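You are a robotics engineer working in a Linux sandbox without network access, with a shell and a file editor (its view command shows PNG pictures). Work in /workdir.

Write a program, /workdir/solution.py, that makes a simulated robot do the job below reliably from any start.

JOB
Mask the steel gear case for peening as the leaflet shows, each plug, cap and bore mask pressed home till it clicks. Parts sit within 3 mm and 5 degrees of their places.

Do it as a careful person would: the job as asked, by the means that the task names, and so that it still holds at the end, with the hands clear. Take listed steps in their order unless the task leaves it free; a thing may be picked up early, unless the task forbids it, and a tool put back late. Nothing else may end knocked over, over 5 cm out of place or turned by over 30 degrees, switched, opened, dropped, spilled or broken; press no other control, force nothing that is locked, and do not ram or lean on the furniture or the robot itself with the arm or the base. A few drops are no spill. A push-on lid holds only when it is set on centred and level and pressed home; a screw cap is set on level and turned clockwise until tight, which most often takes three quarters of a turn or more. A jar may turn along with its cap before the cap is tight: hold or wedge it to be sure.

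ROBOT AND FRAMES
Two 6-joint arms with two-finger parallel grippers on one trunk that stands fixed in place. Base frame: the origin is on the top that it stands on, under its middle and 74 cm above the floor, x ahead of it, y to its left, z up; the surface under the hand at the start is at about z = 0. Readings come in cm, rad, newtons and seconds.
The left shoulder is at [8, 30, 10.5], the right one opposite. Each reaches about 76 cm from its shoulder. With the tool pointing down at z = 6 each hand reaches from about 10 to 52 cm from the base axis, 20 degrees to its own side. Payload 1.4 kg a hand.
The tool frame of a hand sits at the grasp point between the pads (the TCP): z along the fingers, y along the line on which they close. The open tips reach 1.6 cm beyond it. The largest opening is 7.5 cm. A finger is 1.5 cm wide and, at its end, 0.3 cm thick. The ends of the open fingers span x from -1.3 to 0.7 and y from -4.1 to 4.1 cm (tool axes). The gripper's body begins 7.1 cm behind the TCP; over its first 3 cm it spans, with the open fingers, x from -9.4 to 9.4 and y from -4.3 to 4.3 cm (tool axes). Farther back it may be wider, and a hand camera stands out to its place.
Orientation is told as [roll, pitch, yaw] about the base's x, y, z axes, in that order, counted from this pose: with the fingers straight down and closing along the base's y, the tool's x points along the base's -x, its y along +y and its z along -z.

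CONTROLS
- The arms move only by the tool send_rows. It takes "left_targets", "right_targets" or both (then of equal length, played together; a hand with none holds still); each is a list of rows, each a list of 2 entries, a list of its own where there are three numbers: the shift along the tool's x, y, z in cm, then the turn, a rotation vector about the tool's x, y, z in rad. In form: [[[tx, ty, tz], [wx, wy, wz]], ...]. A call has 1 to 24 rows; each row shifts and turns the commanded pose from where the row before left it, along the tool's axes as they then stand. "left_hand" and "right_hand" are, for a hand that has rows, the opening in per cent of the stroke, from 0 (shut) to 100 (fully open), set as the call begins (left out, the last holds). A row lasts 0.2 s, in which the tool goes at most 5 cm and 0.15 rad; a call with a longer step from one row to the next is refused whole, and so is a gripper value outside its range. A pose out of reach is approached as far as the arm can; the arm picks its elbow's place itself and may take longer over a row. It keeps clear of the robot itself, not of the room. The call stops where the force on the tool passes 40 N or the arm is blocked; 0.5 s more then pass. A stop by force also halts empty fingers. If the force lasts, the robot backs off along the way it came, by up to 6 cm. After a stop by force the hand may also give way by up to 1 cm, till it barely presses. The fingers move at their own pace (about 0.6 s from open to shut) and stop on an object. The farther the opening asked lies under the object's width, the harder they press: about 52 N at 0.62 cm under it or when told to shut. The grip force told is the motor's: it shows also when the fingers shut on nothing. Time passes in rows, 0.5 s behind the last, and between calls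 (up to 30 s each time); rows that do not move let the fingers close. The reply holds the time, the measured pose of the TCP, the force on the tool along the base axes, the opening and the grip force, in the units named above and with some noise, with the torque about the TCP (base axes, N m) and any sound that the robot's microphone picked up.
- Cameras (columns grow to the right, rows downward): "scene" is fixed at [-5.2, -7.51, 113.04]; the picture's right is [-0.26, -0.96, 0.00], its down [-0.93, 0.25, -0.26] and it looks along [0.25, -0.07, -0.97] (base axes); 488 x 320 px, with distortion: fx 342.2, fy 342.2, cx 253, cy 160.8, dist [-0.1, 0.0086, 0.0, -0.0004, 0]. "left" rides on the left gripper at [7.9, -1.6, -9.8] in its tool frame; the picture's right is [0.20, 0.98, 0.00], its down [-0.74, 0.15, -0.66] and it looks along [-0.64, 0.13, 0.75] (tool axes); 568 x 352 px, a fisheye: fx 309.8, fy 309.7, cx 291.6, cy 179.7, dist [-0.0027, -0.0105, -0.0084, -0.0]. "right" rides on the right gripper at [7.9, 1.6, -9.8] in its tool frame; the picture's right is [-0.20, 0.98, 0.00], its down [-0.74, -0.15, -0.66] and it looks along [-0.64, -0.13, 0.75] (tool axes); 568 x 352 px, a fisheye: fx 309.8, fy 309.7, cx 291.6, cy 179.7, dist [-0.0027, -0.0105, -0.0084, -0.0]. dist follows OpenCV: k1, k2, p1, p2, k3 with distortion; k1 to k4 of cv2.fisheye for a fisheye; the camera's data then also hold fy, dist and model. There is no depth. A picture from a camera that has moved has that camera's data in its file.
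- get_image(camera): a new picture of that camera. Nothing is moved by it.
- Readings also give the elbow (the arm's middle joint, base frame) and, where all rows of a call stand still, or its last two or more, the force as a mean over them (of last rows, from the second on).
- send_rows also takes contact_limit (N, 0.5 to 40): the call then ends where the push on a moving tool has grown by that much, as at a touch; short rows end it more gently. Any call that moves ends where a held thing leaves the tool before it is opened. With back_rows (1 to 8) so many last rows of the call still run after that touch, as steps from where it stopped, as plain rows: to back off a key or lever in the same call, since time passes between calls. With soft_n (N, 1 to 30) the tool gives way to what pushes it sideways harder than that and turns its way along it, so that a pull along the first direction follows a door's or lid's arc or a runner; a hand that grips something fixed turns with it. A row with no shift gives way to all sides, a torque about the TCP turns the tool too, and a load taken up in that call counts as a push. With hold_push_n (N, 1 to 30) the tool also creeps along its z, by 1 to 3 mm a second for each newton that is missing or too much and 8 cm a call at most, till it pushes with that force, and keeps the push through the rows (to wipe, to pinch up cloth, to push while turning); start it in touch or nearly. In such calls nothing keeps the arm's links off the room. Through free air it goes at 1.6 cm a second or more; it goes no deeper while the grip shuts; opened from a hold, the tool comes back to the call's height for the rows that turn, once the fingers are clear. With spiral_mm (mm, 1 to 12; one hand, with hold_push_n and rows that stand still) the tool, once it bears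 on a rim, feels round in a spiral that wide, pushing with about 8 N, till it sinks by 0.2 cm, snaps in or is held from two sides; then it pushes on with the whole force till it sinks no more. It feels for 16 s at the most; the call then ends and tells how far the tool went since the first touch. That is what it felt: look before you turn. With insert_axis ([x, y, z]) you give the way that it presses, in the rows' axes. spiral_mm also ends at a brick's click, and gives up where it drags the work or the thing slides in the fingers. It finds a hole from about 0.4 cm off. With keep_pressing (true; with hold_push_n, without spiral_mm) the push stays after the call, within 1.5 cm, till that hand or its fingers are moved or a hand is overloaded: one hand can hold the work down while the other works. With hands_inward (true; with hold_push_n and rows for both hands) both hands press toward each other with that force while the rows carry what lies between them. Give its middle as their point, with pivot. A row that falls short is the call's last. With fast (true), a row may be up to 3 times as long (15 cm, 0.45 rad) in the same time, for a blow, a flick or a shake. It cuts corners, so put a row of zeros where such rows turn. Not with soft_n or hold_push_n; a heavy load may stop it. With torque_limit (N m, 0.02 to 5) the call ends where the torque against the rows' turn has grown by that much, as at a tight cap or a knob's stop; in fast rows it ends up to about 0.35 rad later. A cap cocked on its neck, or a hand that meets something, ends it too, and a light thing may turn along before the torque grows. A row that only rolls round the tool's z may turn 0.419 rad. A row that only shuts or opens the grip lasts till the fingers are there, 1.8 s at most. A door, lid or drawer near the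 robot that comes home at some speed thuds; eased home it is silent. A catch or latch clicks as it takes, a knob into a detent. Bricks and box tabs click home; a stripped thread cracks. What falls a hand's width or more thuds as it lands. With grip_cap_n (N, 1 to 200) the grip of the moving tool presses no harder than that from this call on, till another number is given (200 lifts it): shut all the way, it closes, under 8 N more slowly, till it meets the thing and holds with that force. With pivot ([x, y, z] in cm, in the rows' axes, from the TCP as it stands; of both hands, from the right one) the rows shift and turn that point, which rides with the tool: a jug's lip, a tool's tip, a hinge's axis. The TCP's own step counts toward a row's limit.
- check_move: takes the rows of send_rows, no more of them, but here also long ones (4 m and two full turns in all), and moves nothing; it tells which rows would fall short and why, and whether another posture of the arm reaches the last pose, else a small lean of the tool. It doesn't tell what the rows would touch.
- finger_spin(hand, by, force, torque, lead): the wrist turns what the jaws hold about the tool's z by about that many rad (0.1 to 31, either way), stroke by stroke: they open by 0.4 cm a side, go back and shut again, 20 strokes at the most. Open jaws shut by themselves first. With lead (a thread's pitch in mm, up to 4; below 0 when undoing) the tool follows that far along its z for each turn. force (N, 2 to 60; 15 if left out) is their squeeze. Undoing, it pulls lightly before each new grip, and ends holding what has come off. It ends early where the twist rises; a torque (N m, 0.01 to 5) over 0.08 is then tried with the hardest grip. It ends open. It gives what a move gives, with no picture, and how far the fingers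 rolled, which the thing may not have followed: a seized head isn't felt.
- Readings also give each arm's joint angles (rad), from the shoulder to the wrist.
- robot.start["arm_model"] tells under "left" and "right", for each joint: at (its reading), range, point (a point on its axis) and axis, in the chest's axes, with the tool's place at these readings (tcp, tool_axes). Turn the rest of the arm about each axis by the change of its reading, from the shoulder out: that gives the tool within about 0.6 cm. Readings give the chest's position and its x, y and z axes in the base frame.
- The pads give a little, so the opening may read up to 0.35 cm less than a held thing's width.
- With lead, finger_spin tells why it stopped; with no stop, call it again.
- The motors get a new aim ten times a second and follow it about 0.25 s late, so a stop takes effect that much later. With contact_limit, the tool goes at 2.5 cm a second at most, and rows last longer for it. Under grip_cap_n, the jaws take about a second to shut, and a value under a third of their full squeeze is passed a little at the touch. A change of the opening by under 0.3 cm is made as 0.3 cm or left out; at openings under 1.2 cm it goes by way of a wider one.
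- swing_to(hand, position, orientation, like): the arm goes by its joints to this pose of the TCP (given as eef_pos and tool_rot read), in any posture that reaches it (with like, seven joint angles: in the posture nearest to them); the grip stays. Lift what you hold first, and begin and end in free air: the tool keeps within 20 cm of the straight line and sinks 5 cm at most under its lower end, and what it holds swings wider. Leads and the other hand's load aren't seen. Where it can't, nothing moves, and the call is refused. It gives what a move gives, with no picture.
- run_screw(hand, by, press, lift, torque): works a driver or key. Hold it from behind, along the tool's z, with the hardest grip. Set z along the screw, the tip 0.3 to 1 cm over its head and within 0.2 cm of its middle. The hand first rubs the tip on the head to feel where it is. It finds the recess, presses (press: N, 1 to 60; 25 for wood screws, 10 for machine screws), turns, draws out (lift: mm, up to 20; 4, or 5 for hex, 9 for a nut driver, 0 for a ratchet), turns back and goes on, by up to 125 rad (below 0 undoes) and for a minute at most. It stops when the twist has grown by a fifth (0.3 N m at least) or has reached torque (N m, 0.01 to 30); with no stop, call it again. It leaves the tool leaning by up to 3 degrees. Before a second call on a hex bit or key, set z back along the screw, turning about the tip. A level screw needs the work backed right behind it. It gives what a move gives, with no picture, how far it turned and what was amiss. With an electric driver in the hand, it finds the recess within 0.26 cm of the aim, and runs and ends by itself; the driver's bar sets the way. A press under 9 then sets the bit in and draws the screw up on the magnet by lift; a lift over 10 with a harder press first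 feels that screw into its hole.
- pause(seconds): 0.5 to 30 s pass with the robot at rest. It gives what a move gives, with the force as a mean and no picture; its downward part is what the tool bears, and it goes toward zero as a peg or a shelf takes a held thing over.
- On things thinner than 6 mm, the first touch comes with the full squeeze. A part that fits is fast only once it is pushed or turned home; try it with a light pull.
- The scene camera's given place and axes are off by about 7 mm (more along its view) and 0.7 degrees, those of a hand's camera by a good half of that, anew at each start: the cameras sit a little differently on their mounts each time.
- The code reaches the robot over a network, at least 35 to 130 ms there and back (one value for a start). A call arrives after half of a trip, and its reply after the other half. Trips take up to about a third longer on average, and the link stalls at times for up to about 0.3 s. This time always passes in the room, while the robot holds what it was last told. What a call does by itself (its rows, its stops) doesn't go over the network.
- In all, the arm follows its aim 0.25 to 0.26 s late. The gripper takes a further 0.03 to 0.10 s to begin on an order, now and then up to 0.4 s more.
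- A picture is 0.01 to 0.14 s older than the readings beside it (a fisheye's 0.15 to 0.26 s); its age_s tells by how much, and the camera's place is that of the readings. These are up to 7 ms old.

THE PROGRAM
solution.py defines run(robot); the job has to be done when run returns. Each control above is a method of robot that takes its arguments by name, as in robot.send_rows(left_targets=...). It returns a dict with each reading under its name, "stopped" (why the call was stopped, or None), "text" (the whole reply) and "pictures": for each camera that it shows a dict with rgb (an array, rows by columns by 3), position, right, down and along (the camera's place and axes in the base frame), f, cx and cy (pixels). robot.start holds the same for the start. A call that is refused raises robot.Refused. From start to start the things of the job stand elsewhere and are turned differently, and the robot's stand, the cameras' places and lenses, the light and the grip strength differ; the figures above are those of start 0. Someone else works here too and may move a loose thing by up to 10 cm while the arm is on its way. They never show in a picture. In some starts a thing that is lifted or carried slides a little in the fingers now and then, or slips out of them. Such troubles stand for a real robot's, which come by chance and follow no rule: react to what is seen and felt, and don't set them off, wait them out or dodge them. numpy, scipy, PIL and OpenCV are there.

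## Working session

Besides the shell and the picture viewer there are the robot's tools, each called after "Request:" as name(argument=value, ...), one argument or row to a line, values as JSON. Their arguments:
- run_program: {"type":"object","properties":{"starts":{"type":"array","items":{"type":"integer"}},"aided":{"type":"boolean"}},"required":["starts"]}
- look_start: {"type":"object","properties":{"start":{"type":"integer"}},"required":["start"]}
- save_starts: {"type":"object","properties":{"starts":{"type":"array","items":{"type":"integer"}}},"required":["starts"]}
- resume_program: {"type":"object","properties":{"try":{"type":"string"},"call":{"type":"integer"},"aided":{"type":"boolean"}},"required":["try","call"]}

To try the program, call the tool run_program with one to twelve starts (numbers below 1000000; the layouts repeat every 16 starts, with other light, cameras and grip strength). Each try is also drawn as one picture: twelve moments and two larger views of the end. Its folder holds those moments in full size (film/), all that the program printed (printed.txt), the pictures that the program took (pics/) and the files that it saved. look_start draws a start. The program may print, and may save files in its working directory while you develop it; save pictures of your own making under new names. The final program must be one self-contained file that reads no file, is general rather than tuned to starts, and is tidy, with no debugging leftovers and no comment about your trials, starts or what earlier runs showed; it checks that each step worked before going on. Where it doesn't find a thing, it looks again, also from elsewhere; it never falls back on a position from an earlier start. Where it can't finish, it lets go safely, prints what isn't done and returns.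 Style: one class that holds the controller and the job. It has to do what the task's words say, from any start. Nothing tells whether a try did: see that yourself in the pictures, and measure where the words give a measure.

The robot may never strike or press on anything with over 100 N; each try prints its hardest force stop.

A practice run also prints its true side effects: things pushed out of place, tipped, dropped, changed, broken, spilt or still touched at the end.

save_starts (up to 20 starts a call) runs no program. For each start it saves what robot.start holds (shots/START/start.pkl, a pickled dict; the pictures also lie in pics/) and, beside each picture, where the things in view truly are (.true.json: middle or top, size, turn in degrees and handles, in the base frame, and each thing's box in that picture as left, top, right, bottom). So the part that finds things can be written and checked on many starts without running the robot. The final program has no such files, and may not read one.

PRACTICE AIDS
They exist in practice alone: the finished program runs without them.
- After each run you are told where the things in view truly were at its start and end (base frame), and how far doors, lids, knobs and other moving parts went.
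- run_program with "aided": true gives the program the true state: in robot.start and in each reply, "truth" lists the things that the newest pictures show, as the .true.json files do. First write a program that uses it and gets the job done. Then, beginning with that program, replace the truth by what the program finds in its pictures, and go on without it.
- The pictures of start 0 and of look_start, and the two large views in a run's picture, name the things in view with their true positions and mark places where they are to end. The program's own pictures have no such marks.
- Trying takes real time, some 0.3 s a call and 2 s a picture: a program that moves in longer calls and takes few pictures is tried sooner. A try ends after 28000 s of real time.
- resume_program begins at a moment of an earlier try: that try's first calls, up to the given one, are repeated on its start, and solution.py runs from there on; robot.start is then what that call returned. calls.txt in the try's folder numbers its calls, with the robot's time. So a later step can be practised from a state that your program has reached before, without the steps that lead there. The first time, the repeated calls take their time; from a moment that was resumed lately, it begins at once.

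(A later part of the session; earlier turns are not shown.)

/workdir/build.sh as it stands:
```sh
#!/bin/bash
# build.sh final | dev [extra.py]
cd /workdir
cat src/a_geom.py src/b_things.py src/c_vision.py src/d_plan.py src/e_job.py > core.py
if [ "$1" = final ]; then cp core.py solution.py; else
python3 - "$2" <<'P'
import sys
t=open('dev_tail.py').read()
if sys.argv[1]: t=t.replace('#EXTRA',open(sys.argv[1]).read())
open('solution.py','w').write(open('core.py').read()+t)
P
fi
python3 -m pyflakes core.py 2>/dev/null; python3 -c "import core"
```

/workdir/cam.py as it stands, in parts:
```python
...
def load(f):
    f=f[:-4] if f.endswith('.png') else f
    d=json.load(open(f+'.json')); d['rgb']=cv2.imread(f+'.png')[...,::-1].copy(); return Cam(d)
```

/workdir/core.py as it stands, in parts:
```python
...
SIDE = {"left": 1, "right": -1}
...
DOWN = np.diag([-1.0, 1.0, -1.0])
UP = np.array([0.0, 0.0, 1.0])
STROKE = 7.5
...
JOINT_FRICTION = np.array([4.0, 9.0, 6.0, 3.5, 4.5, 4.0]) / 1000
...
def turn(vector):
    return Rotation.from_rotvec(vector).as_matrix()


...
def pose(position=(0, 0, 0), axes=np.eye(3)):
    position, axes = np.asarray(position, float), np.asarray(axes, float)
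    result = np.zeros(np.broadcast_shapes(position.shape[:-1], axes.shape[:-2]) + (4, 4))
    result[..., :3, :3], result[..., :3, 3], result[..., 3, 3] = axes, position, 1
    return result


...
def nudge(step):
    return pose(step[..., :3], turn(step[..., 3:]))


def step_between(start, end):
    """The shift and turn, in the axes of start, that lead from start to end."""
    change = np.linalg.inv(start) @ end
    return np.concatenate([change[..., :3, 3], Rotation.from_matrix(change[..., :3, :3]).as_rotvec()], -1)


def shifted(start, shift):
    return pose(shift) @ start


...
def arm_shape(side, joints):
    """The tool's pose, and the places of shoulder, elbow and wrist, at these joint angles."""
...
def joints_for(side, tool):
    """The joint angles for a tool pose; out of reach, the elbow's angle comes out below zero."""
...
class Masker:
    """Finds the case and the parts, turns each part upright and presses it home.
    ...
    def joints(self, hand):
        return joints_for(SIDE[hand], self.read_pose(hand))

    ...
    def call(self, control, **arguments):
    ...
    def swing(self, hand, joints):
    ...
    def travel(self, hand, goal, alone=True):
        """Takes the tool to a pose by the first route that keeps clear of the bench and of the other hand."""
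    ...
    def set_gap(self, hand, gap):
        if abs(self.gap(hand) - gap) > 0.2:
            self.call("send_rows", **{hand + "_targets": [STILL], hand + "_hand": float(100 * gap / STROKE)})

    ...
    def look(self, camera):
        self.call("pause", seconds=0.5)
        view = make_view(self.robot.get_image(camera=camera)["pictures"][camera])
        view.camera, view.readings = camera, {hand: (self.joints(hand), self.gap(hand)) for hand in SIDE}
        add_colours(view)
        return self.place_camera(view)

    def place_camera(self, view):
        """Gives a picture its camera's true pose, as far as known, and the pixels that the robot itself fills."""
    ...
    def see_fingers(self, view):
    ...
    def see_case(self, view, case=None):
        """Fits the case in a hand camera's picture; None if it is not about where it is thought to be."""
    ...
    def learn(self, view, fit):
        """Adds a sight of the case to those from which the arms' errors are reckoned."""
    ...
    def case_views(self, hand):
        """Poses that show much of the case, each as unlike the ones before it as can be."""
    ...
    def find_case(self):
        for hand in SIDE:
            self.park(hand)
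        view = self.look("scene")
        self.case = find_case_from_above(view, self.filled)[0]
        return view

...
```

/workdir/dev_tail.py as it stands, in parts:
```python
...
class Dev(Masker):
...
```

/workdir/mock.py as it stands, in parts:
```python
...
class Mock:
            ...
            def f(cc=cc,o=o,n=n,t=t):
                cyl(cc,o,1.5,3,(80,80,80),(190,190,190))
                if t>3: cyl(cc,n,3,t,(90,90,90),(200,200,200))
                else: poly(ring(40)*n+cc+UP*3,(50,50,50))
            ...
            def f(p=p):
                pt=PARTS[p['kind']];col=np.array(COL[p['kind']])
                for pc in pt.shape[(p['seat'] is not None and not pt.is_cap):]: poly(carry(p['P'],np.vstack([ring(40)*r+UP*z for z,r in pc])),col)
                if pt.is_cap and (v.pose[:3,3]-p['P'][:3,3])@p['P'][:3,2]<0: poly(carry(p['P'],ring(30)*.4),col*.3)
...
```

View /workdir/tmp/a.png

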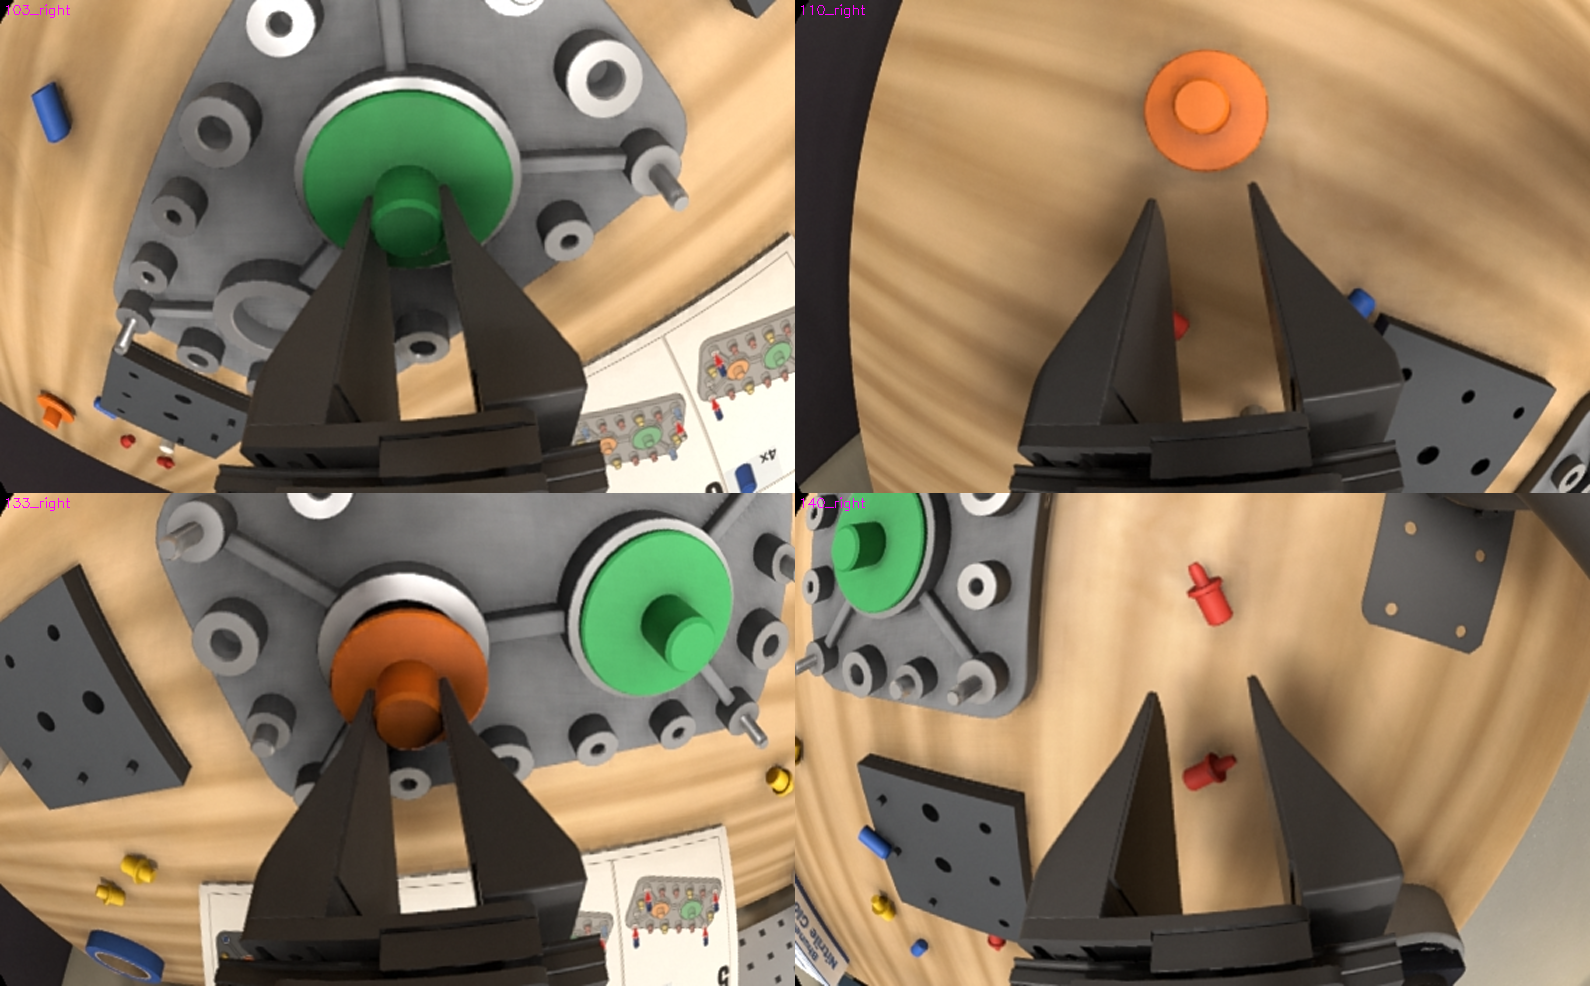

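View /workdir/runs/009_start0/film.png

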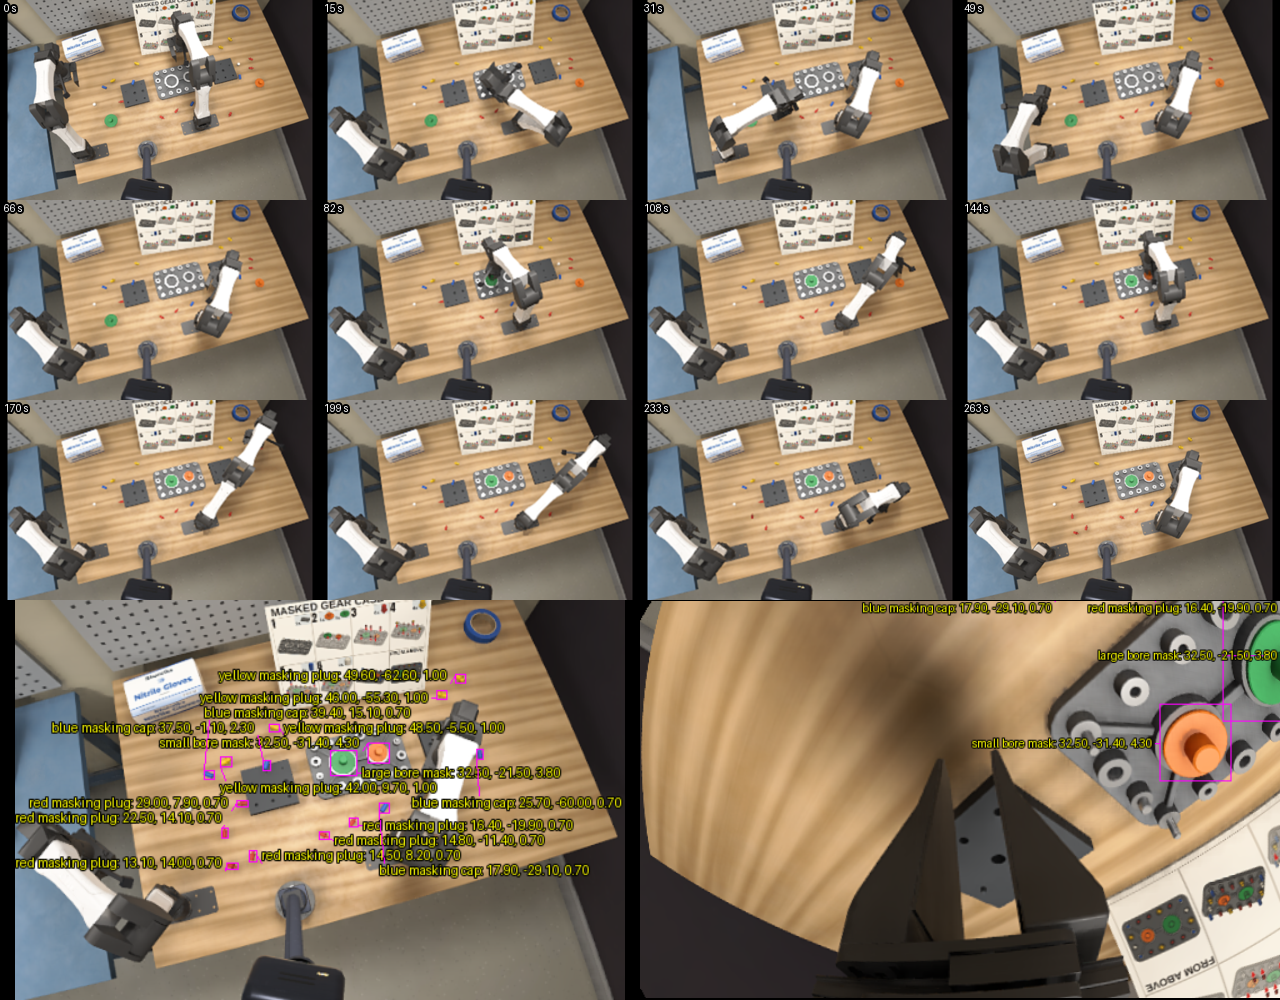

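```bash
cd /workdir; cat > cmdlog.py <<'E'
import pickle,sys
from core import *
np.set_printoptions(precision=1,suppress=True,linewidth=200,formatter={'float':lambda x:f'{x:6.1f}'})
def rp(r,h): return pose(r[h+'_eef_pos'],Rotation.from_euler('xyz',r[h+'_tool_rot']).as_matrix()@DOWN)
def walk(d):
    log=pickle.load(open(f'runs/{d}/log.pkl','rb'))[0]
    cmd={h:None for h in SIDE};prev=log[0][2]
    for i,(n,k,r) in enumerate(log[1:],1):
        if isinstance(r,str) or n=='get_image': continue
        h=k.get('hand') or ('left' if 'left_targets' in k else 'right' if 'right_targets' in k else None)
        if h:
            c0=cmd[h]
            if n=='swing_to': cmd[h]=pose(k['position'],Rotation.from_euler('xyz',k['orientation']).as_matrix()@DOWN)
            elif cmd[h] is not None:
                for a,b in k[h+'_targets']: cmd[h]=cmd[h]@nudge(np.r_[a,b])
            if r['stopped'] or 'hold_push_n' in k: cmd[h]=None
            yield i,n,h,k,r,prev,c0,cmd[h]
        prev=r
if __name__=='__main__':
  for i,n,h,k,r,prev,c0,c1 in walk(sys.argv[1]):
    if not int(sys.argv[2])<=i<=int(sys.argv[3]): continue
    J=lambda T:joints_for(SIDE[h],T)*1000
    q0,q1=J(rp(prev,h)),J(rp(r,h))
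    print(f'{i:3d}',n[:5],h[0],len(k.get(h+'_targets',[])),'dcmd',None if c0 is None or c1 is None else J(c1)-J(c0),'dq',q1-q0,'cmd-q',None if c1 is None else J(c1)-q1,np.array(r[h+'_ft_force']),r['stopped'] or '')
E
python3 cmdlog.py 009_start0 72 136;python3 cmdlog.py 009_start10 78 126
```

```text
 74 send_ r 2 dcmd [ -19.1    1.5  100.5  -83.2    4.6  -11.5] dq [ -22.9    1.8  121.2  -91.8    4.8   -5.6] cmd-q [  -3.3    9.8  -19.0   10.9    4.6   -5.5] [  -0.7   -2.3   -0.7] 
 75 send_ r 1 dcmd [  19.8    3.5   25.4  -45.5   -4.8   10.1] dq [   9.1    1.6    1.8  -23.0   -0.9    0.6] cmd-q [   7.4   11.7    4.6  -11.7    0.7    4.1] [  -0.4   -1.0   -0.4] 
 76 send_ r 1 dcmd [   2.8    2.2   22.2  -22.0    2.7    1.6] dq [   4.2    1.1   26.8  -30.4    1.2    2.3] cmd-q [   6.1   12.8   -0.0   -3.3    2.2    3.3] [   1.0    1.4    1.0] 
 77 send_ r 2 dcmd [   0.0    0.0    0.0    0.0    0.0    0.0] dq [   0.6    2.4   -3.8    3.9   -1.3    0.5] cmd-q [   5.5   10.4    3.8   -7.2    3.6    2.9] [   0.5    2.1    2.8] 
 78 send_ r 3 dcmd [  -4.0   -1.8 -167.5  164.4   -2.3   -4.0] dq [  -0.8    2.9 -153.3  148.6   -0.4   -3.8] cmd-q [   2.3    5.7  -10.4    8.6    1.6    2.6] [   0.5    1.1    0.3] 
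 79 swing r 0 dcmd [-1005.8 -690.4  975.0 -293.3  -14.2 -982.9] dq [-999.4 -670.3  957.6 -281.7  -22.2 -975.4] cmd-q [  -4.2  -14.3    6.9   -3.0    9.6   -4.9] [   3.8    2.0    0.8] 
 82 send_ r 1 dcmd [ -13.2   23.9   27.8  -38.5   24.8  -13.3] dq [ -14.1    1.5   31.4  -34.8   25.3  -11.3] cmd-q [  -2.4    8.2    1.6   -6.5    7.4   -6.1] [   2.0    0.1    0.7] 
 83 send_ r 1 dcmd [   5.4    4.3  -15.7   -3.7  -18.6   -2.3] dq [   4.8    4.0   -3.9   -4.7  -10.0   -7.7] cmd-q [  -1.8    8.4  -10.3   -5.5   -1.1   -0.7] [  -3.3   -1.5   -1.7] 
 84 send_ r 1 dcmd [ -12.4   -6.8    6.7    6.7    6.4   13.3] dq [ -11.1    3.8   -4.7    2.2    1.1    7.9] cmd-q [  -3.0   -2.2    1.2   -1.0    4.2    4.6] [  -3.1    0.5   -0.8] 
 85 send_ r 1 dcmd [  14.8  -21.5   16.8   -7.3   -3.5  -10.5] dq [   4.4   -8.7   10.8   -6.4    1.4   -7.7] cmd-q [   7.4  -15.0    7.1   -1.9   -0.7    1.8] [   3.1    0.3   -0.2] 
 86 send_ r 5 dcmd None dq [   9.0    7.0   42.7  -56.2   -6.0   -4.4] cmd-q None [   0.8   -0.6    1.2] stopped in row 5 (right hand): it sank and bears again, or is held from two sides; the commanded pose is now the measured one
 89 send_ r 1 dcmd None dq [  -0.8   -0.4    0.4   -0.1   -0.1    1.2] cmd-q None [   0.7   -0.1    0.6] 
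 90 send_ r 3 dcmd None dq [   0.4  -23.9 -105.0  134.0   -1.7    0.5] cmd-q None [   0.6   -0.1   -1.8] 
 91 swing r 0 dcmd None dq [  -3.1 -196.7   -9.7    1.6    1.2    1.1] cmd-q [   3.1   -3.3    9.7   -1.6   -1.2   -1.1] [   2.3    0.2    1.8] 
 92 swing r 0 dcmd [-1079.0  722.8 -498.4   64.2 -480.0 -2286.7] dq [-1078.9  706.4 -479.4   52.2 -478.1 -2282.2] cmd-q [   3.0   13.2   -9.3   10.4   -3.2   -5.6] [  -2.0    3.3   -0.1] 
 95 send_ r 1 dcmd [   0.0    0.0    0.0    0.0    0.0    0.0] dq [  -1.1   -0.3   -0.2   -1.3   -0.4    1.8] cmd-q [   4.7   13.1   -7.1    6.1   -3.7   -2.4] [  -0.3    0.2    1.1] 
 96 swing r 0 dcmd [-291.9   38.4 -227.0  108.6  493.1  211.8] dq [-286.9   42.4 -226.5  112.0  485.8  203.6] cmd-q [  -0.3    9.1   -7.6    2.7    3.5    5.8] [  -1.2    2.1    0.1] 
 99 send_ r 2 dcmd [   4.1   25.2   56.5  -70.6    4.2    6.0] dq [  -0.4   23.3   47.3  -69.2    6.8    4.9] cmd-q [   5.0   12.9   -1.3    4.0    1.7    7.7] [   0.6   -1.7    1.9] 
100 send_ r 2 dcmd [   0.4    9.3   48.7  -53.4  -10.9   -1.2] dq [   2.2    8.0   49.8  -51.7   -7.4    1.7] cmd-q [   3.3   14.2   -2.4    2.4   -1.7    4.7] [  -0.1    0.5    1.5] 
101 send_ r 2 dcmd [   0.0    0.0    0.0    0.0    0.0    0.0] dq [  -0.6    2.6   -1.6    0.8    0.8   -0.6] cmd-q [   3.8   11.6   -0.8    1.5   -2.5    5.3] [  -0.6    1.3    2.5] 
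102 send_ r 3 dcmd [  -4.0  -24.3 -153.7  159.2    4.4   -1.1] dq [  -0.1   -3.6 -132.1  146.4   -0.2    1.6] cmd-q [   0.0   -9.1  -22.5   14.3    2.1    2.7] [  -0.3   -1.3   -2.7] 
103 swing r 0 dcmd [1124.8 -735.8  772.2 -228.3    2.0 1140.5] dq [1120.1 -732.4  743.0 -208.3    9.7 1140.1] cmd-q [   4.8  -12.5    6.6   -5.7   -5.6    3.1] [   3.5   -0.9    0.7] 
104 swing r 0 dcmd [  -0.0  200.0   -0.0   -0.0    0.0   -0.0] dq [   1.4  178.9   12.5   -9.3   -2.9   -0.2] cmd-q [   3.4    8.6   -5.9    3.5   -2.7    3.3] [  -4.8   -0.1   -1.9] 
107 send_ r 1 dcmd [ -24.5   25.7    6.3  -15.1   38.3  -24.9] dq [ -23.7   22.3   -1.6  -12.4   34.6  -23.8] cmd-q [   1.1    8.8    0.1    1.0    1.4    0.8] [  -2.5    1.6   -1.5] 
108 send_ r 1 dcmd [  14.3    3.6    7.8   -2.8  -14.5   14.0] dq [  11.1    5.1    2.4   -2.1  -13.9   11.2] cmd-q [   4.3    7.3    5.5    0.3    0.8    3.6] [   0.2   -1.8   -0.5] 
109 send_ r 1 dcmd [ -12.9  -19.5    5.4    0.8   17.4  -13.2] dq [  -6.6   -1.3    6.1    2.5   15.7   -4.7] cmd-q [  -1.9  -10.9    4.8   -1.5    2.6   -4.9] [   3.4    0.1   -0.1] 
110 send_ r 1 dcmd [   9.8    7.0   -9.3  -10.3  -16.3    2.2] dq [   6.0   -1.8    2.1   -7.0   -9.5   -0.9] cmd-q [   1.9   -2.1   -6.6   -4.9   -4.3   -1.8] [   1.2   -0.2   -1.1] 
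111 send_ r 1 dcmd [ -12.1   10.7  -14.9   10.8   11.4    2.6] dq [  -6.9    1.8   -6.3   -0.1    5.4    0.0] cmd-q [  -3.2    6.8  -15.2    6.0    1.8    0.8] [  -1.2    0.5   -2.0] 
112 send_ r 5 dcmd None dq [   2.0   -1.1   20.0  -38.3   -0.9    6.0] cmd-q None [   1.9   -1.1    9.8] 
115 send_ r 1 dcmd None dq [  -1.1   -1.7   -4.1    5.8    1.9    1.9] cmd-q None [   1.1   -0.4    0.4] 
116 send_ r 3 dcmd None dq [  -1.1    6.4  -86.1   98.9    0.8   -1.2] cmd-q None [  -0.8    0.0   -1.7] 
117 swing r 0 dcmd None dq [  -1.2 -193.8   -3.9    2.3    1.5    0.7] cmd-q [   1.2   -6.2    3.9   -2.3   -1.5   -0.7] [   1.4    0.8    2.2] 
118 swing r 0 dcmd [1392.4  -78.1  375.7   99.0 -179.9 -541.2] dq [1389.6  -81.2  374.2   89.9 -172.3 -535.5] cmd-q [   4.0   -3.2    5.4    6.9   -9.1   -6.5] [   1.1    2.4    0.8] 
121 swing r 0 dcmd [  -2.5 -195.7   -4.5   -6.8    6.9    3.2] dq [   0.7 -192.5   -4.6   -1.2   -3.4    7.9] cmd-q [  -0.7   -7.5    4.6    1.2    3.4   -7.9] [   0.4    1.6    0.6] 
122 swing r 0 dcmd [-1311.3  539.0 -513.6  -46.7  317.2 1126.9] dq [-1308.8  527.0 -507.2  -45.8  313.5 1116.1] cmd-q [  -3.2    4.5   -1.8    0.3    7.1    3.0] [  -3.4    0.4   -1.2] 
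123 swing r 0 dcmd [-1311.3  539.0 -513.6  -46.7  317.2 1126.9] dq [-1318.9  536.2 -519.4  -41.4  315.4 1123.4] cmd-q [   4.4    7.3    4.1   -5.1    9.0    6.5] [  -0.6   -0.2   -0.4] 
126 send_ r 1 dcmd [   0.0    0.0    0.0    0.0    0.0    0.0] dq [   0.7   -1.4    4.4   -6.8    6.6    3.8] cmd-q [   1.9   10.4   -4.0    4.7    2.5    0.7] [  -1.3    3.8    0.0] 
127 swing r 0 dcmd [ 446.3 -100.8 -267.6  208.2 -497.7 -3506.7] dq [ 446.3  -80.0 -262.8  207.4 -493.2 -3497.6] cmd-q [   2.0  -10.3   -8.8    5.4   -2.0   -8.4] [  -4.4    4.6   -3.6] 
128 swing r 0 dcmd [   0.0  200.0    0.0    0.0    0.0    0.0] dq [   1.3  185.7    0.7   -2.3   -3.6   -6.1] cmd-q [   0.7    4.0   -9.5    7.7    1.6   -2.3] [  -3.6    3.2   -1.2] 
131 send_ r 2 dcmd [   2.9    5.0   74.0  -65.4    3.7   15.2] dq [   1.4    0.4   91.2  -73.1   -0.7   10.3] cmd-q [   2.9    7.6  -24.3   13.4    4.0    3.2] [   2.4   -3.8    1.1] 
132 send_ r 1 dcmd [  -1.6    9.6   25.3  -51.7    1.5  -11.0] dq [  -0.1    1.8    9.5  -37.1    0.5   -6.0] cmd-q [   1.4   15.4   -8.5   -1.2    5.0   -1.7] [  -2.4    3.2    0.0] 
133 send_ r 1 dcmd [   0.4    8.5   14.6  -14.1   -1.4   10.9] dq [   0.7    5.1   14.0  -20.2   -0.1    6.7] cmd-q [   1.1   18.8   -8.0    4.9    3.8    2.4] [  -1.7   -1.0    3.0] 
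134 send_ r 1 dcmd [  -1.9    3.4   -2.5   13.0    0.4  -11.9] dq [  -2.9    1.0   -0.7    2.7   -0.5   -4.9] cmd-q [   2.0   21.2   -9.8   15.2    4.7   -4.6] [   2.2   -2.5    3.0] 
135 send_ r 2 dcmd [   0.0    0.0    0.0    0.0    0.0    0.0] dq [  -0.8    1.2   -2.0    3.1    0.6   -3.7] cmd-q [   2.8   20.0   -7.7   12.1    4.1   -0.9] [   1.4   -1.7    3.1] 
136 send_ r 3 dcmd [   3.6    2.5 -173.4  160.8   -0.5    3.7] dq [   1.1    6.8 -165.4  158.6   -0.1    1.1] cmd-q [   5.3   15.6  -15.8   14.3    3.7    1.7] [  -0.1    0.2   -0.3] 
 78 send_ l 2 dcmd [  -0.4   24.8   49.6  -69.0   -6.2   -4.0] dq [   1.4   23.4   37.5  -63.3   -3.7   -3.7] cmd-q [  -1.3    9.3    3.9   -0.1   -7.8   -2.7] [  -2.5   -1.9    0.2] 
 79 send_ l 2 dcmd [  -2.0   16.3   55.4  -63.7    0.6    5.0] dq [  -3.2   12.4   62.2  -67.9    0.4    1.8] cmd-q [  -0.1   13.2   -2.9    4.1   -7.5    0.5] [   0.4   -0.3    0.7] 
 80 send_ l 2 dcmd [   0.0    0.0    0.0    0.0    0.0    0.0] dq [   0.3    1.7   -0.2    1.2   -0.7    0.3] cmd-q [  -0.4   11.5   -2.8    2.9   -6.8    0.3] [  -2.4   -1.1    1.1] 
 81 send_ l 3 dcmd [   4.2  -47.0 -130.5  154.3    4.2    0.8] dq [   2.9  -20.6 -123.3  154.7   -0.7   -0.1] cmd-q [   1.0  -14.9   -9.9    2.5   -1.8    1.3] [  -3.4   -1.8   -2.6] 
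 82 swing l 0 dcmd [-1160.5 -256.9   90.7  -43.0   14.8 -1152.1] dq [-1157.3 -258.0   77.5  -46.2    1.9 -1146.4] cmd-q [  -2.3  -13.9    3.3    5.7   11.1   -4.5] [   4.4   -2.6    1.6] 
 83 swing l 0 dcmd [   0.0  200.0   -0.0    0.0   -0.0   -0.0] dq [  -2.2  183.2    4.5    4.7    7.2   -4.8] cmd-q [  -0.1    3.0   -1.2    1.0    3.9    0.3] [   1.0   -0.3    0.9] 
 86 send_ l 1 dcmd [  14.2   45.3  -33.4   18.1  -22.9   13.9] dq [   8.2   38.8  -22.5   15.4  -15.8    7.8] cmd-q [   5.7    9.2  -11.5    3.7   -4.6    6.1] [  -6.0    2.5   -1.8] 
 87 send_ l 1 dcmd [  -9.8    6.2   13.9    2.1   11.1   -9.8] dq [  -1.1   10.3    0.7    2.0    4.2   -2.1] cmd-q [  -3.1    5.1    1.7    3.8    2.2   -1.6] [  -4.0    3.0   -0.7] 
 88 send_ l 1 dcmd [   1.4  -22.1   -0.0   -3.2  -11.3    5.1] dq [  -2.7   -2.1    2.8   -3.3   -1.9   -1.7] cmd-q [   1.0  -14.9   -1.2    3.9   -7.2    5.2] [   1.3   -0.8   -1.1] 
 89 send_ l 1 dcmd [  10.0   -1.8  -13.8   10.4    3.0    3.3] dq [   4.6   -2.3  -10.0   13.7    0.3    6.6] cmd-q [   6.4  -14.4   -4.9    0.6   -4.6    1.8] [  -1.2   -0.4   -1.0] 
 90 send_ l 1 dcmd [ -10.7   11.5   20.2  -17.2   -0.9  -12.7] dq [  -5.1   -0.8   13.8  -21.5   -0.1  -10.1] cmd-q [   0.8   -2.1    1.4    4.9   -5.4   -0.7] [   2.7   -1.2    1.2] 
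 91 send_ l 5 dcmd None dq [   1.2   24.4   13.7  -18.3   -7.0   -0.6] cmd-q None [   1.6    0.9    9.7] 
 94 send_ l 1 dcmd None dq [   2.6   -5.7   -1.9    5.0   -1.8    0.6] cmd-q None [  -0.4    0.7    0.7] 
 95 send_ l 3 dcmd None dq [  -1.7    6.1  -68.4   52.9    0.7   -1.8] cmd-q None [  -3.8    3.4   -2.4] 
 96 swing l 0 dcmd None dq [1313.3 -802.4  616.4   75.8    7.9  629.3] cmd-q [   3.1  -10.3   10.3    4.3  -12.3    3.1] [   2.8    0.5    2.1] 
 97 swing r 0 dcmd [1495.0  383.6   60.0  -77.1  388.6  891.4] dq [1496.5  376.2   55.4  -83.7  383.0  898.0] cmd-q [   1.8    8.3    1.7    8.0    5.0   -0.3] [  -0.6   -1.1    0.1] 
100 swing r 0 dcmd [-256.1 -287.0   85.9  106.7  146.7 -253.3] dq [-247.6 -272.1   77.9  107.0  140.5 -244.4] cmd-q [  -4.9   -7.5    8.5    3.8   10.8   -8.9] [   2.6    2.1    2.2] 
103 swing r 0 dcmd [-1238.9  -96.6 -146.0  -29.6 -535.4 -638.1] dq [-1240.3  -99.9 -129.3  -32.2 -521.5 -643.6] cmd-q [  -2.3   -3.4   -9.9    5.6   -4.8   -2.2] [   0.5   -1.7   -0.5] 
106 swing r 0 dcmd [1493.0  419.7   21.5  -74.1  388.0  889.4] dq [1491.0  411.8    6.8  -76.9  378.7  883.7] cmd-q [   2.0    6.2    5.2    8.5    4.5    3.7] [  -0.1   -0.8    0.9] 
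109 send_ l 1 dcmd [   0.0    0.0    0.0    0.0    0.0    0.0] dq [   1.0    1.3   -0.3    1.0   -1.0   -0.0] cmd-q [   2.2  -10.0    8.4    4.0  -10.3    3.2] [   1.8    0.4    0.8] 
110 swing r 0 dcmd [-1493.0 -419.7  -21.5   74.1 -388.0 -889.4] dq [-1489.7 -408.4  -15.1   75.4 -378.6 -883.8] cmd-q [  -2.1   -6.0   -0.4    5.8   -3.8   -2.1] [   0.3    0.0    0.3] 
111 send_ r 1 dcmd [   0.0    0.0    0.0    0.0    0.0    0.0] dq [  -1.5   -0.1    0.1    0.0    0.1   -1.5] cmd-q [  -0.6   -5.9   -0.5    5.7   -3.9   -0.6] [   0.9    0.4    0.2] 
112 swing r 0 dcmd [1049.6  125.4   14.2 -111.4   -5.6  342.9] dq [1045.0  113.1    6.1 -108.2   -2.7  340.0] cmd-q [   4.0    6.4    7.7    2.5   -6.9    2.3] [   0.0   -0.9    1.4] 
113 swing r 0 dcmd [1048.9  119.5   13.7 -105.7   -9.6  342.3] dq [1051.5  123.8   14.7 -102.8  -10.3  343.9] cmd-q [   1.4    2.2    6.7   -0.4   -6.2    0.7] [   1.1   -1.1    0.4] 
116 send_ r 2 dcmd [  30.1   44.7   48.3  -85.7   -7.6 -153.1] dq [  30.4   38.5   52.1  -85.8  -12.6 -144.5] cmd-q [   1.7    7.7    3.1   -1.5   -2.4   -7.5] [   0.6    0.3    2.5] 
117 send_ r 2 dcmd [  -4.3   27.7   43.1  -68.0   14.2    2.7] dq [  -0.8   31.1   42.4  -67.1    5.0   -1.7] cmd-q [  -1.8    4.4    3.9   -2.3    6.7   -3.1] [   0.2   -0.1    1.9] 
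118 send_ r 2 dcmd [   0.0    0.0    0.0    0.0    0.0    0.0] dq [   0.3   -0.6    0.1    0.5   -0.0    0.3] cmd-q [  -2.1    5.0    3.8   -2.8    6.7   -3.4] [  -0.6   -0.2    1.6] 
119 send_ r 3 dcmd [  -0.8  -63.2 -135.9  175.2   -4.4   -0.6] dq [  -2.6  -47.0 -126.8  170.1    0.3   -2.7] cmd-q [  -0.3  -11.2   -5.4    2.3    2.1   -1.3] [   1.3   -0.9   -1.8] 
120 swing r 0 dcmd [-476.3  607.3 -717.9  116.9    6.4 -1690.0] dq [-475.1  586.0 -713.0  109.9    7.3 -1690.6] cmd-q [  -1.6   10.1  -10.4    9.3    1.1   -0.7] [  -3.7   -5.0   -1.3] 
123 send_ r 1 dcmd [  30.2  -21.0   62.7  -63.2  -56.3   29.5] dq [  22.3   -4.7   54.8  -60.2  -44.9   24.7] cmd-q [   6.1   -7.2   -0.8    3.0   -9.2    2.9] [  -0.5   -0.3    0.1] 
124 send_ r 1 dcmd [  -4.2   19.6  -16.1   10.9   -2.4  -11.1] dq [  -0.0    3.8  -11.3   11.3   -3.5   -3.2] cmd-q [   1.9    8.5   -5.6    2.6   -8.1   -5.0] [  -3.9   -4.9   -1.9] 
125 send_ r 5 dcmd None dq [  17.0   -0.6   29.5  -43.3  -38.7    6.3] cmd-q None [   0.1    1.6   12.6] 
```

```bash
cd /workdir; cat > x2.py <<'E'
def work(s):
    s.case=None
    for h in SIDE: s.set_gap(h,STROKE)
    s.find_case()
    hand='right' if s.case[1,3]<0 else 'left'; sd=SIDE[hand]
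    good=0
    for _,tool in zip(range(4),s.case_views(hand)):
        s.travel(hand,tool); v=s.look(hand); s.see_fingers(v); v=s.place_camera(v)
        cases=[s.case]+[s.case@pose(axes=turn(UP*np.pi))]*(not s.case_fits)
        fits=[(f.hits,k,f) for k,f in enumerate(s.see_case(v,c) for c in cases) if f]
        if fits: s.case=cases[max(fits)[1]]; s.learn(v,max(fits)[2])
    s.set_gap(hand,1.3)
    s.travel(hand,pose(s.case[:3,3]+[3,2,10.5],turn(UP*0.5)@DOWN))
    q0=s.joints(hand)+[0.02,0,0,0,0,0]; s.swing(hand,q0)
    st=dict(c=q0.copy()); D=[]
    def go(tag,path,pic=False):
        P=arm_shape(sd,np.vstack([st['c'],path]))[0]
        rows=[[x[:3].tolist(),x[3:].tolist()] for x in step_between(P[:-1],P[1:])]
        s.call('send_rows',**{hand+'_targets':rows}); st['c']=np.array(path[-1]); rec(tag,pic)
    def rec(tag,pic=False):
        D.append([tag,st['c'].copy(),s.joints(hand),s.now['clock'],None])
        if pic:
            v=s.look(hand); f=Masker.see_case(s,v); D.append(['pic',st['c'].copy(),s.joints(hand),s.now['clock'],f and (np.linalg.inv(f.seen),np.linalg.inv(s.case)@v.pose)])
    def ramp_(to,n): return np.linspace(st['c'],to,n+1)[1:]
    E=np.eye(6)/1000
    for j in (0,1,2,3,4):
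        go(f'j{j} ramp',ramp_(st['c']+30*E[j],6),True)
        for k in range(4): go(f'j{j} +3',ramp_(st['c']+3*E[j],1),k==3)
        s.call('pause',seconds=2); rec('pause')
        for k in range(11): go(f'j{j} -3',ramp_(st['c']-3*E[j],1),k in(6,10))
        go('back',ramp_(q0,3))
    rng=np.random.default_rng(1)
    for style in range(4):
        for k in range(7):
            to=q0+rng.normal(0,.015,6)
            go('off',ramp_(to,2))
            n=(8,16,16,24)[style]; i=np.arange(1,n+1)
            wave=((-1.0)**i,(-1.0)**i,np.sin(i*np.pi/2),np.sin(i*np.pi/3))[style]*(1-i/n)*(4,4,3,2.5)[style]
            go(f'dither{style}',to+wave[:,None]*JOINT_FRICTION)
    up=joints_for(sd,shifted(arm_shape(sd,q0)[0],UP*2))
    for n in (3,6,12,20):
        for k in range(4):
            go('up',ramp_(up+rng.normal(0,.004,6),4)); go(f'down{n}',ramp_(q0,n)); s.call('pause',seconds=0.5); rec('pause')
    _pk.dump((sd,D),open('fric.pkl','wb'))
    raise KeyboardInterrupt
Dev.work=work
E
./build.sh dev x2.py; OMP_NUM_THREADS=1 python3 mock.py 0 | tail -5
```

```text
0 seated 0 t 319 calls 254 pics 25 real 4
```

Request:
run_program(
  starts=[0,10],
)

```text
start 0: the program ran to its end; ended at 348 s after 254 calls; force stops 0; side effects: none; picture: runs/010_start0/film.png
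truly, at the start (base frame, cm): large bore mask middle [20.2, 15.2, 1.7], turned 52.0 degrees; small bore mask middle [19.4, -69.8, 1.7], turned 122.0 degrees; red masking plug middle [29.0, 7.9, 0.7], turned -28.0 degrees; red masking plug middle [16.4, -19.9, 0.7], turned -170.0 degrees; red masking plug middle [14.8, -11.4, 0.7], turned 108.0 degrees; red masking plug middle [34.7, -70.1, 0.7], turned -59.0 degrees; red masking plug middle [29.1, -68.5, 0.7], turned 136.0 degrees; red masking plug middle [6.7, -47.2, 0.7], turned -110.0 degrees; yellow masking plug middle [42.0, 9.7, 1.0], turned 150.0 degrees; yellow masking plug middle [48.5, -5.5, 1.0], turned -69.0 degrees; yellow masking plug middle [49.6, -62.6, 1.0], turned 26.0 degrees; yellow masking plug middle [46.0, -55.3, 1.0], turned -66.0 degrees; blue masking cap middle [37.5, -1.1, 2.3], turned 14.0 degrees; blue masking cap middle [39.4, 15.1, 0.7], turned 53.0 degrees; blue masking cap middle [25.7, -60.0, 0.7], turned -14.0 degrees; blue masking cap middle [17.9, -29.1, 0.7], turned 133.0 degrees
truly, at the end (base frame, cm): large bore mask middle [20.2, 15.2, 1.7], turned 52.0 degrees; small bore mask middle [19.4, -69.8, 1.7], turned 122.0 degrees; red masking plug middle [29.0, 7.9, 0.7], turned -28.0 degrees; red masking plug middle [16.4, -19.9, 0.7], turned -170.0 degrees; red masking plug middle [14.8, -11.4, 0.7], turned 108.0 degrees; red masking plug middle [34.7, -70.1, 0.7], turned -59.0 degrees; red masking plug middle [29.1, -68.5, 0.7], turned 136.0 degrees; red masking plug middle [6.7, -47.2, 0.7], turned -110.0 degrees; yellow masking plug middle [42.0, 9.7, 1.0], turned 150.0 degrees; yellow masking plug middle [48.5, -5.5, 1.0], turned -69.0 degrees; yellow masking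 plug middle [49.6, -62.6, 1.0], turned 26.0 degrees; yellow masking plug middle [46.0, -55.3, 1.0], turned -66.0 degrees; blue masking cap middle [37.5, -1.1, 2.3], turned 14.0 degrees; blue masking cap middle [39.4, 15.1, 0.7], turned 53.0 degrees; blue masking cap middle [25.7, -60.0, 0.7], turned -14.0 degrees; blue masking cap middle [17.9, -29.1, 0.7], turned 133.0 degrees

start 10: the program ran to its end; ended at 342 s after 253 calls; force stops 0; side effects: none; picture: runs/010_start10/film.png
truly, at the start (base frame, cm): large bore mask middle [35.0, 49.8, 1.7], turned 68.0 degrees; small bore mask middle [7.7, -9.5, 1.7], turned -92.0 degrees; red masking plug middle [41.6, 23.9, 0.7], turned 118.0 degrees; red masking plug middle [18.8, 19.7, 0.7], turned 176.0 degrees; red masking plug middle [50.1, 29.3, 0.7], turned -133.0 degrees; red masking plug middle [43.8, -17.0, 0.7], turned -76.0 degrees; red masking plug middle [39.0, -30.6, 0.7], turned -154.0 degrees; red masking plug middle [19.4, 10.0, 0.7], turned 159.0 degrees; yellow masking plug middle [31.4, 40.4, 1.0], turned -138.0 degrees; yellow masking plug middle [13.3, 8.3, 1.0], turned -149.0 degrees; yellow masking plug middle [14.2, -23.4, 1.0], turned -79.0 degrees; yellow masking plug middle [43.7, -27.1, 1.0], turned 130.0 degrees; blue masking cap middle [42.7, 32.5, 0.7], turned -171.0 degrees; blue masking cap middle [22.8, 31.2, 0.7], turned -50.0 degrees; blue masking cap middle [30.2, -34.1, 0.7], turned 31.0 degrees; blue masking cap middle [34.3, -35.8, 0.7], turned -165.0 degrees
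truly, at the end (base frame, cm): large bore mask middle [35.0, 49.8, 1.7], turned 68.0 degrees; small bore mask middle [7.7, -9.5, 1.7], turned -92.0 degrees; red masking plug middle [41.6, 23.9, 0.7], turned 118.0 degrees; red masking plug middle [18.8, 19.7, 0.7], turned 176.0 degrees; red masking plug middle [50.1, 29.3, 0.7], turned -133.0 degrees; red masking plug middle [43.8, -17.0, 0.7], turned -76.0 degrees; red masking plug middle [39.0, -30.6, 0.7], turned -154.0 degrees; red masking plug middle [19.4, 10.0, 0.7], turned 159.0 degrees; yellow masking plug middle [31.4, 40.4, 1.0], turned -138.0 degrees; yellow masking plug middle [13.3, 8.3, 1.0], turned -149.0 degrees; yellow masking plug middle [14.2, -23.4, 1.0], turned -79.0 degrees; yellow masking plug middle [43.7, -27.1, 1.0], turned 130.0 degrees; blue masking cap middle [42.7, 32.5, 0.7], turned -171.0 degrees; blue masking cap middle [22.8, 31.2, 0.7], turned -50.0 degrees; blue masking cap middle [30.2, -34.1, 0.7], turned 31.0 degrees; blue masking cap middle [34.3, -35.8, 0.7], turned -165.0 degrees
```

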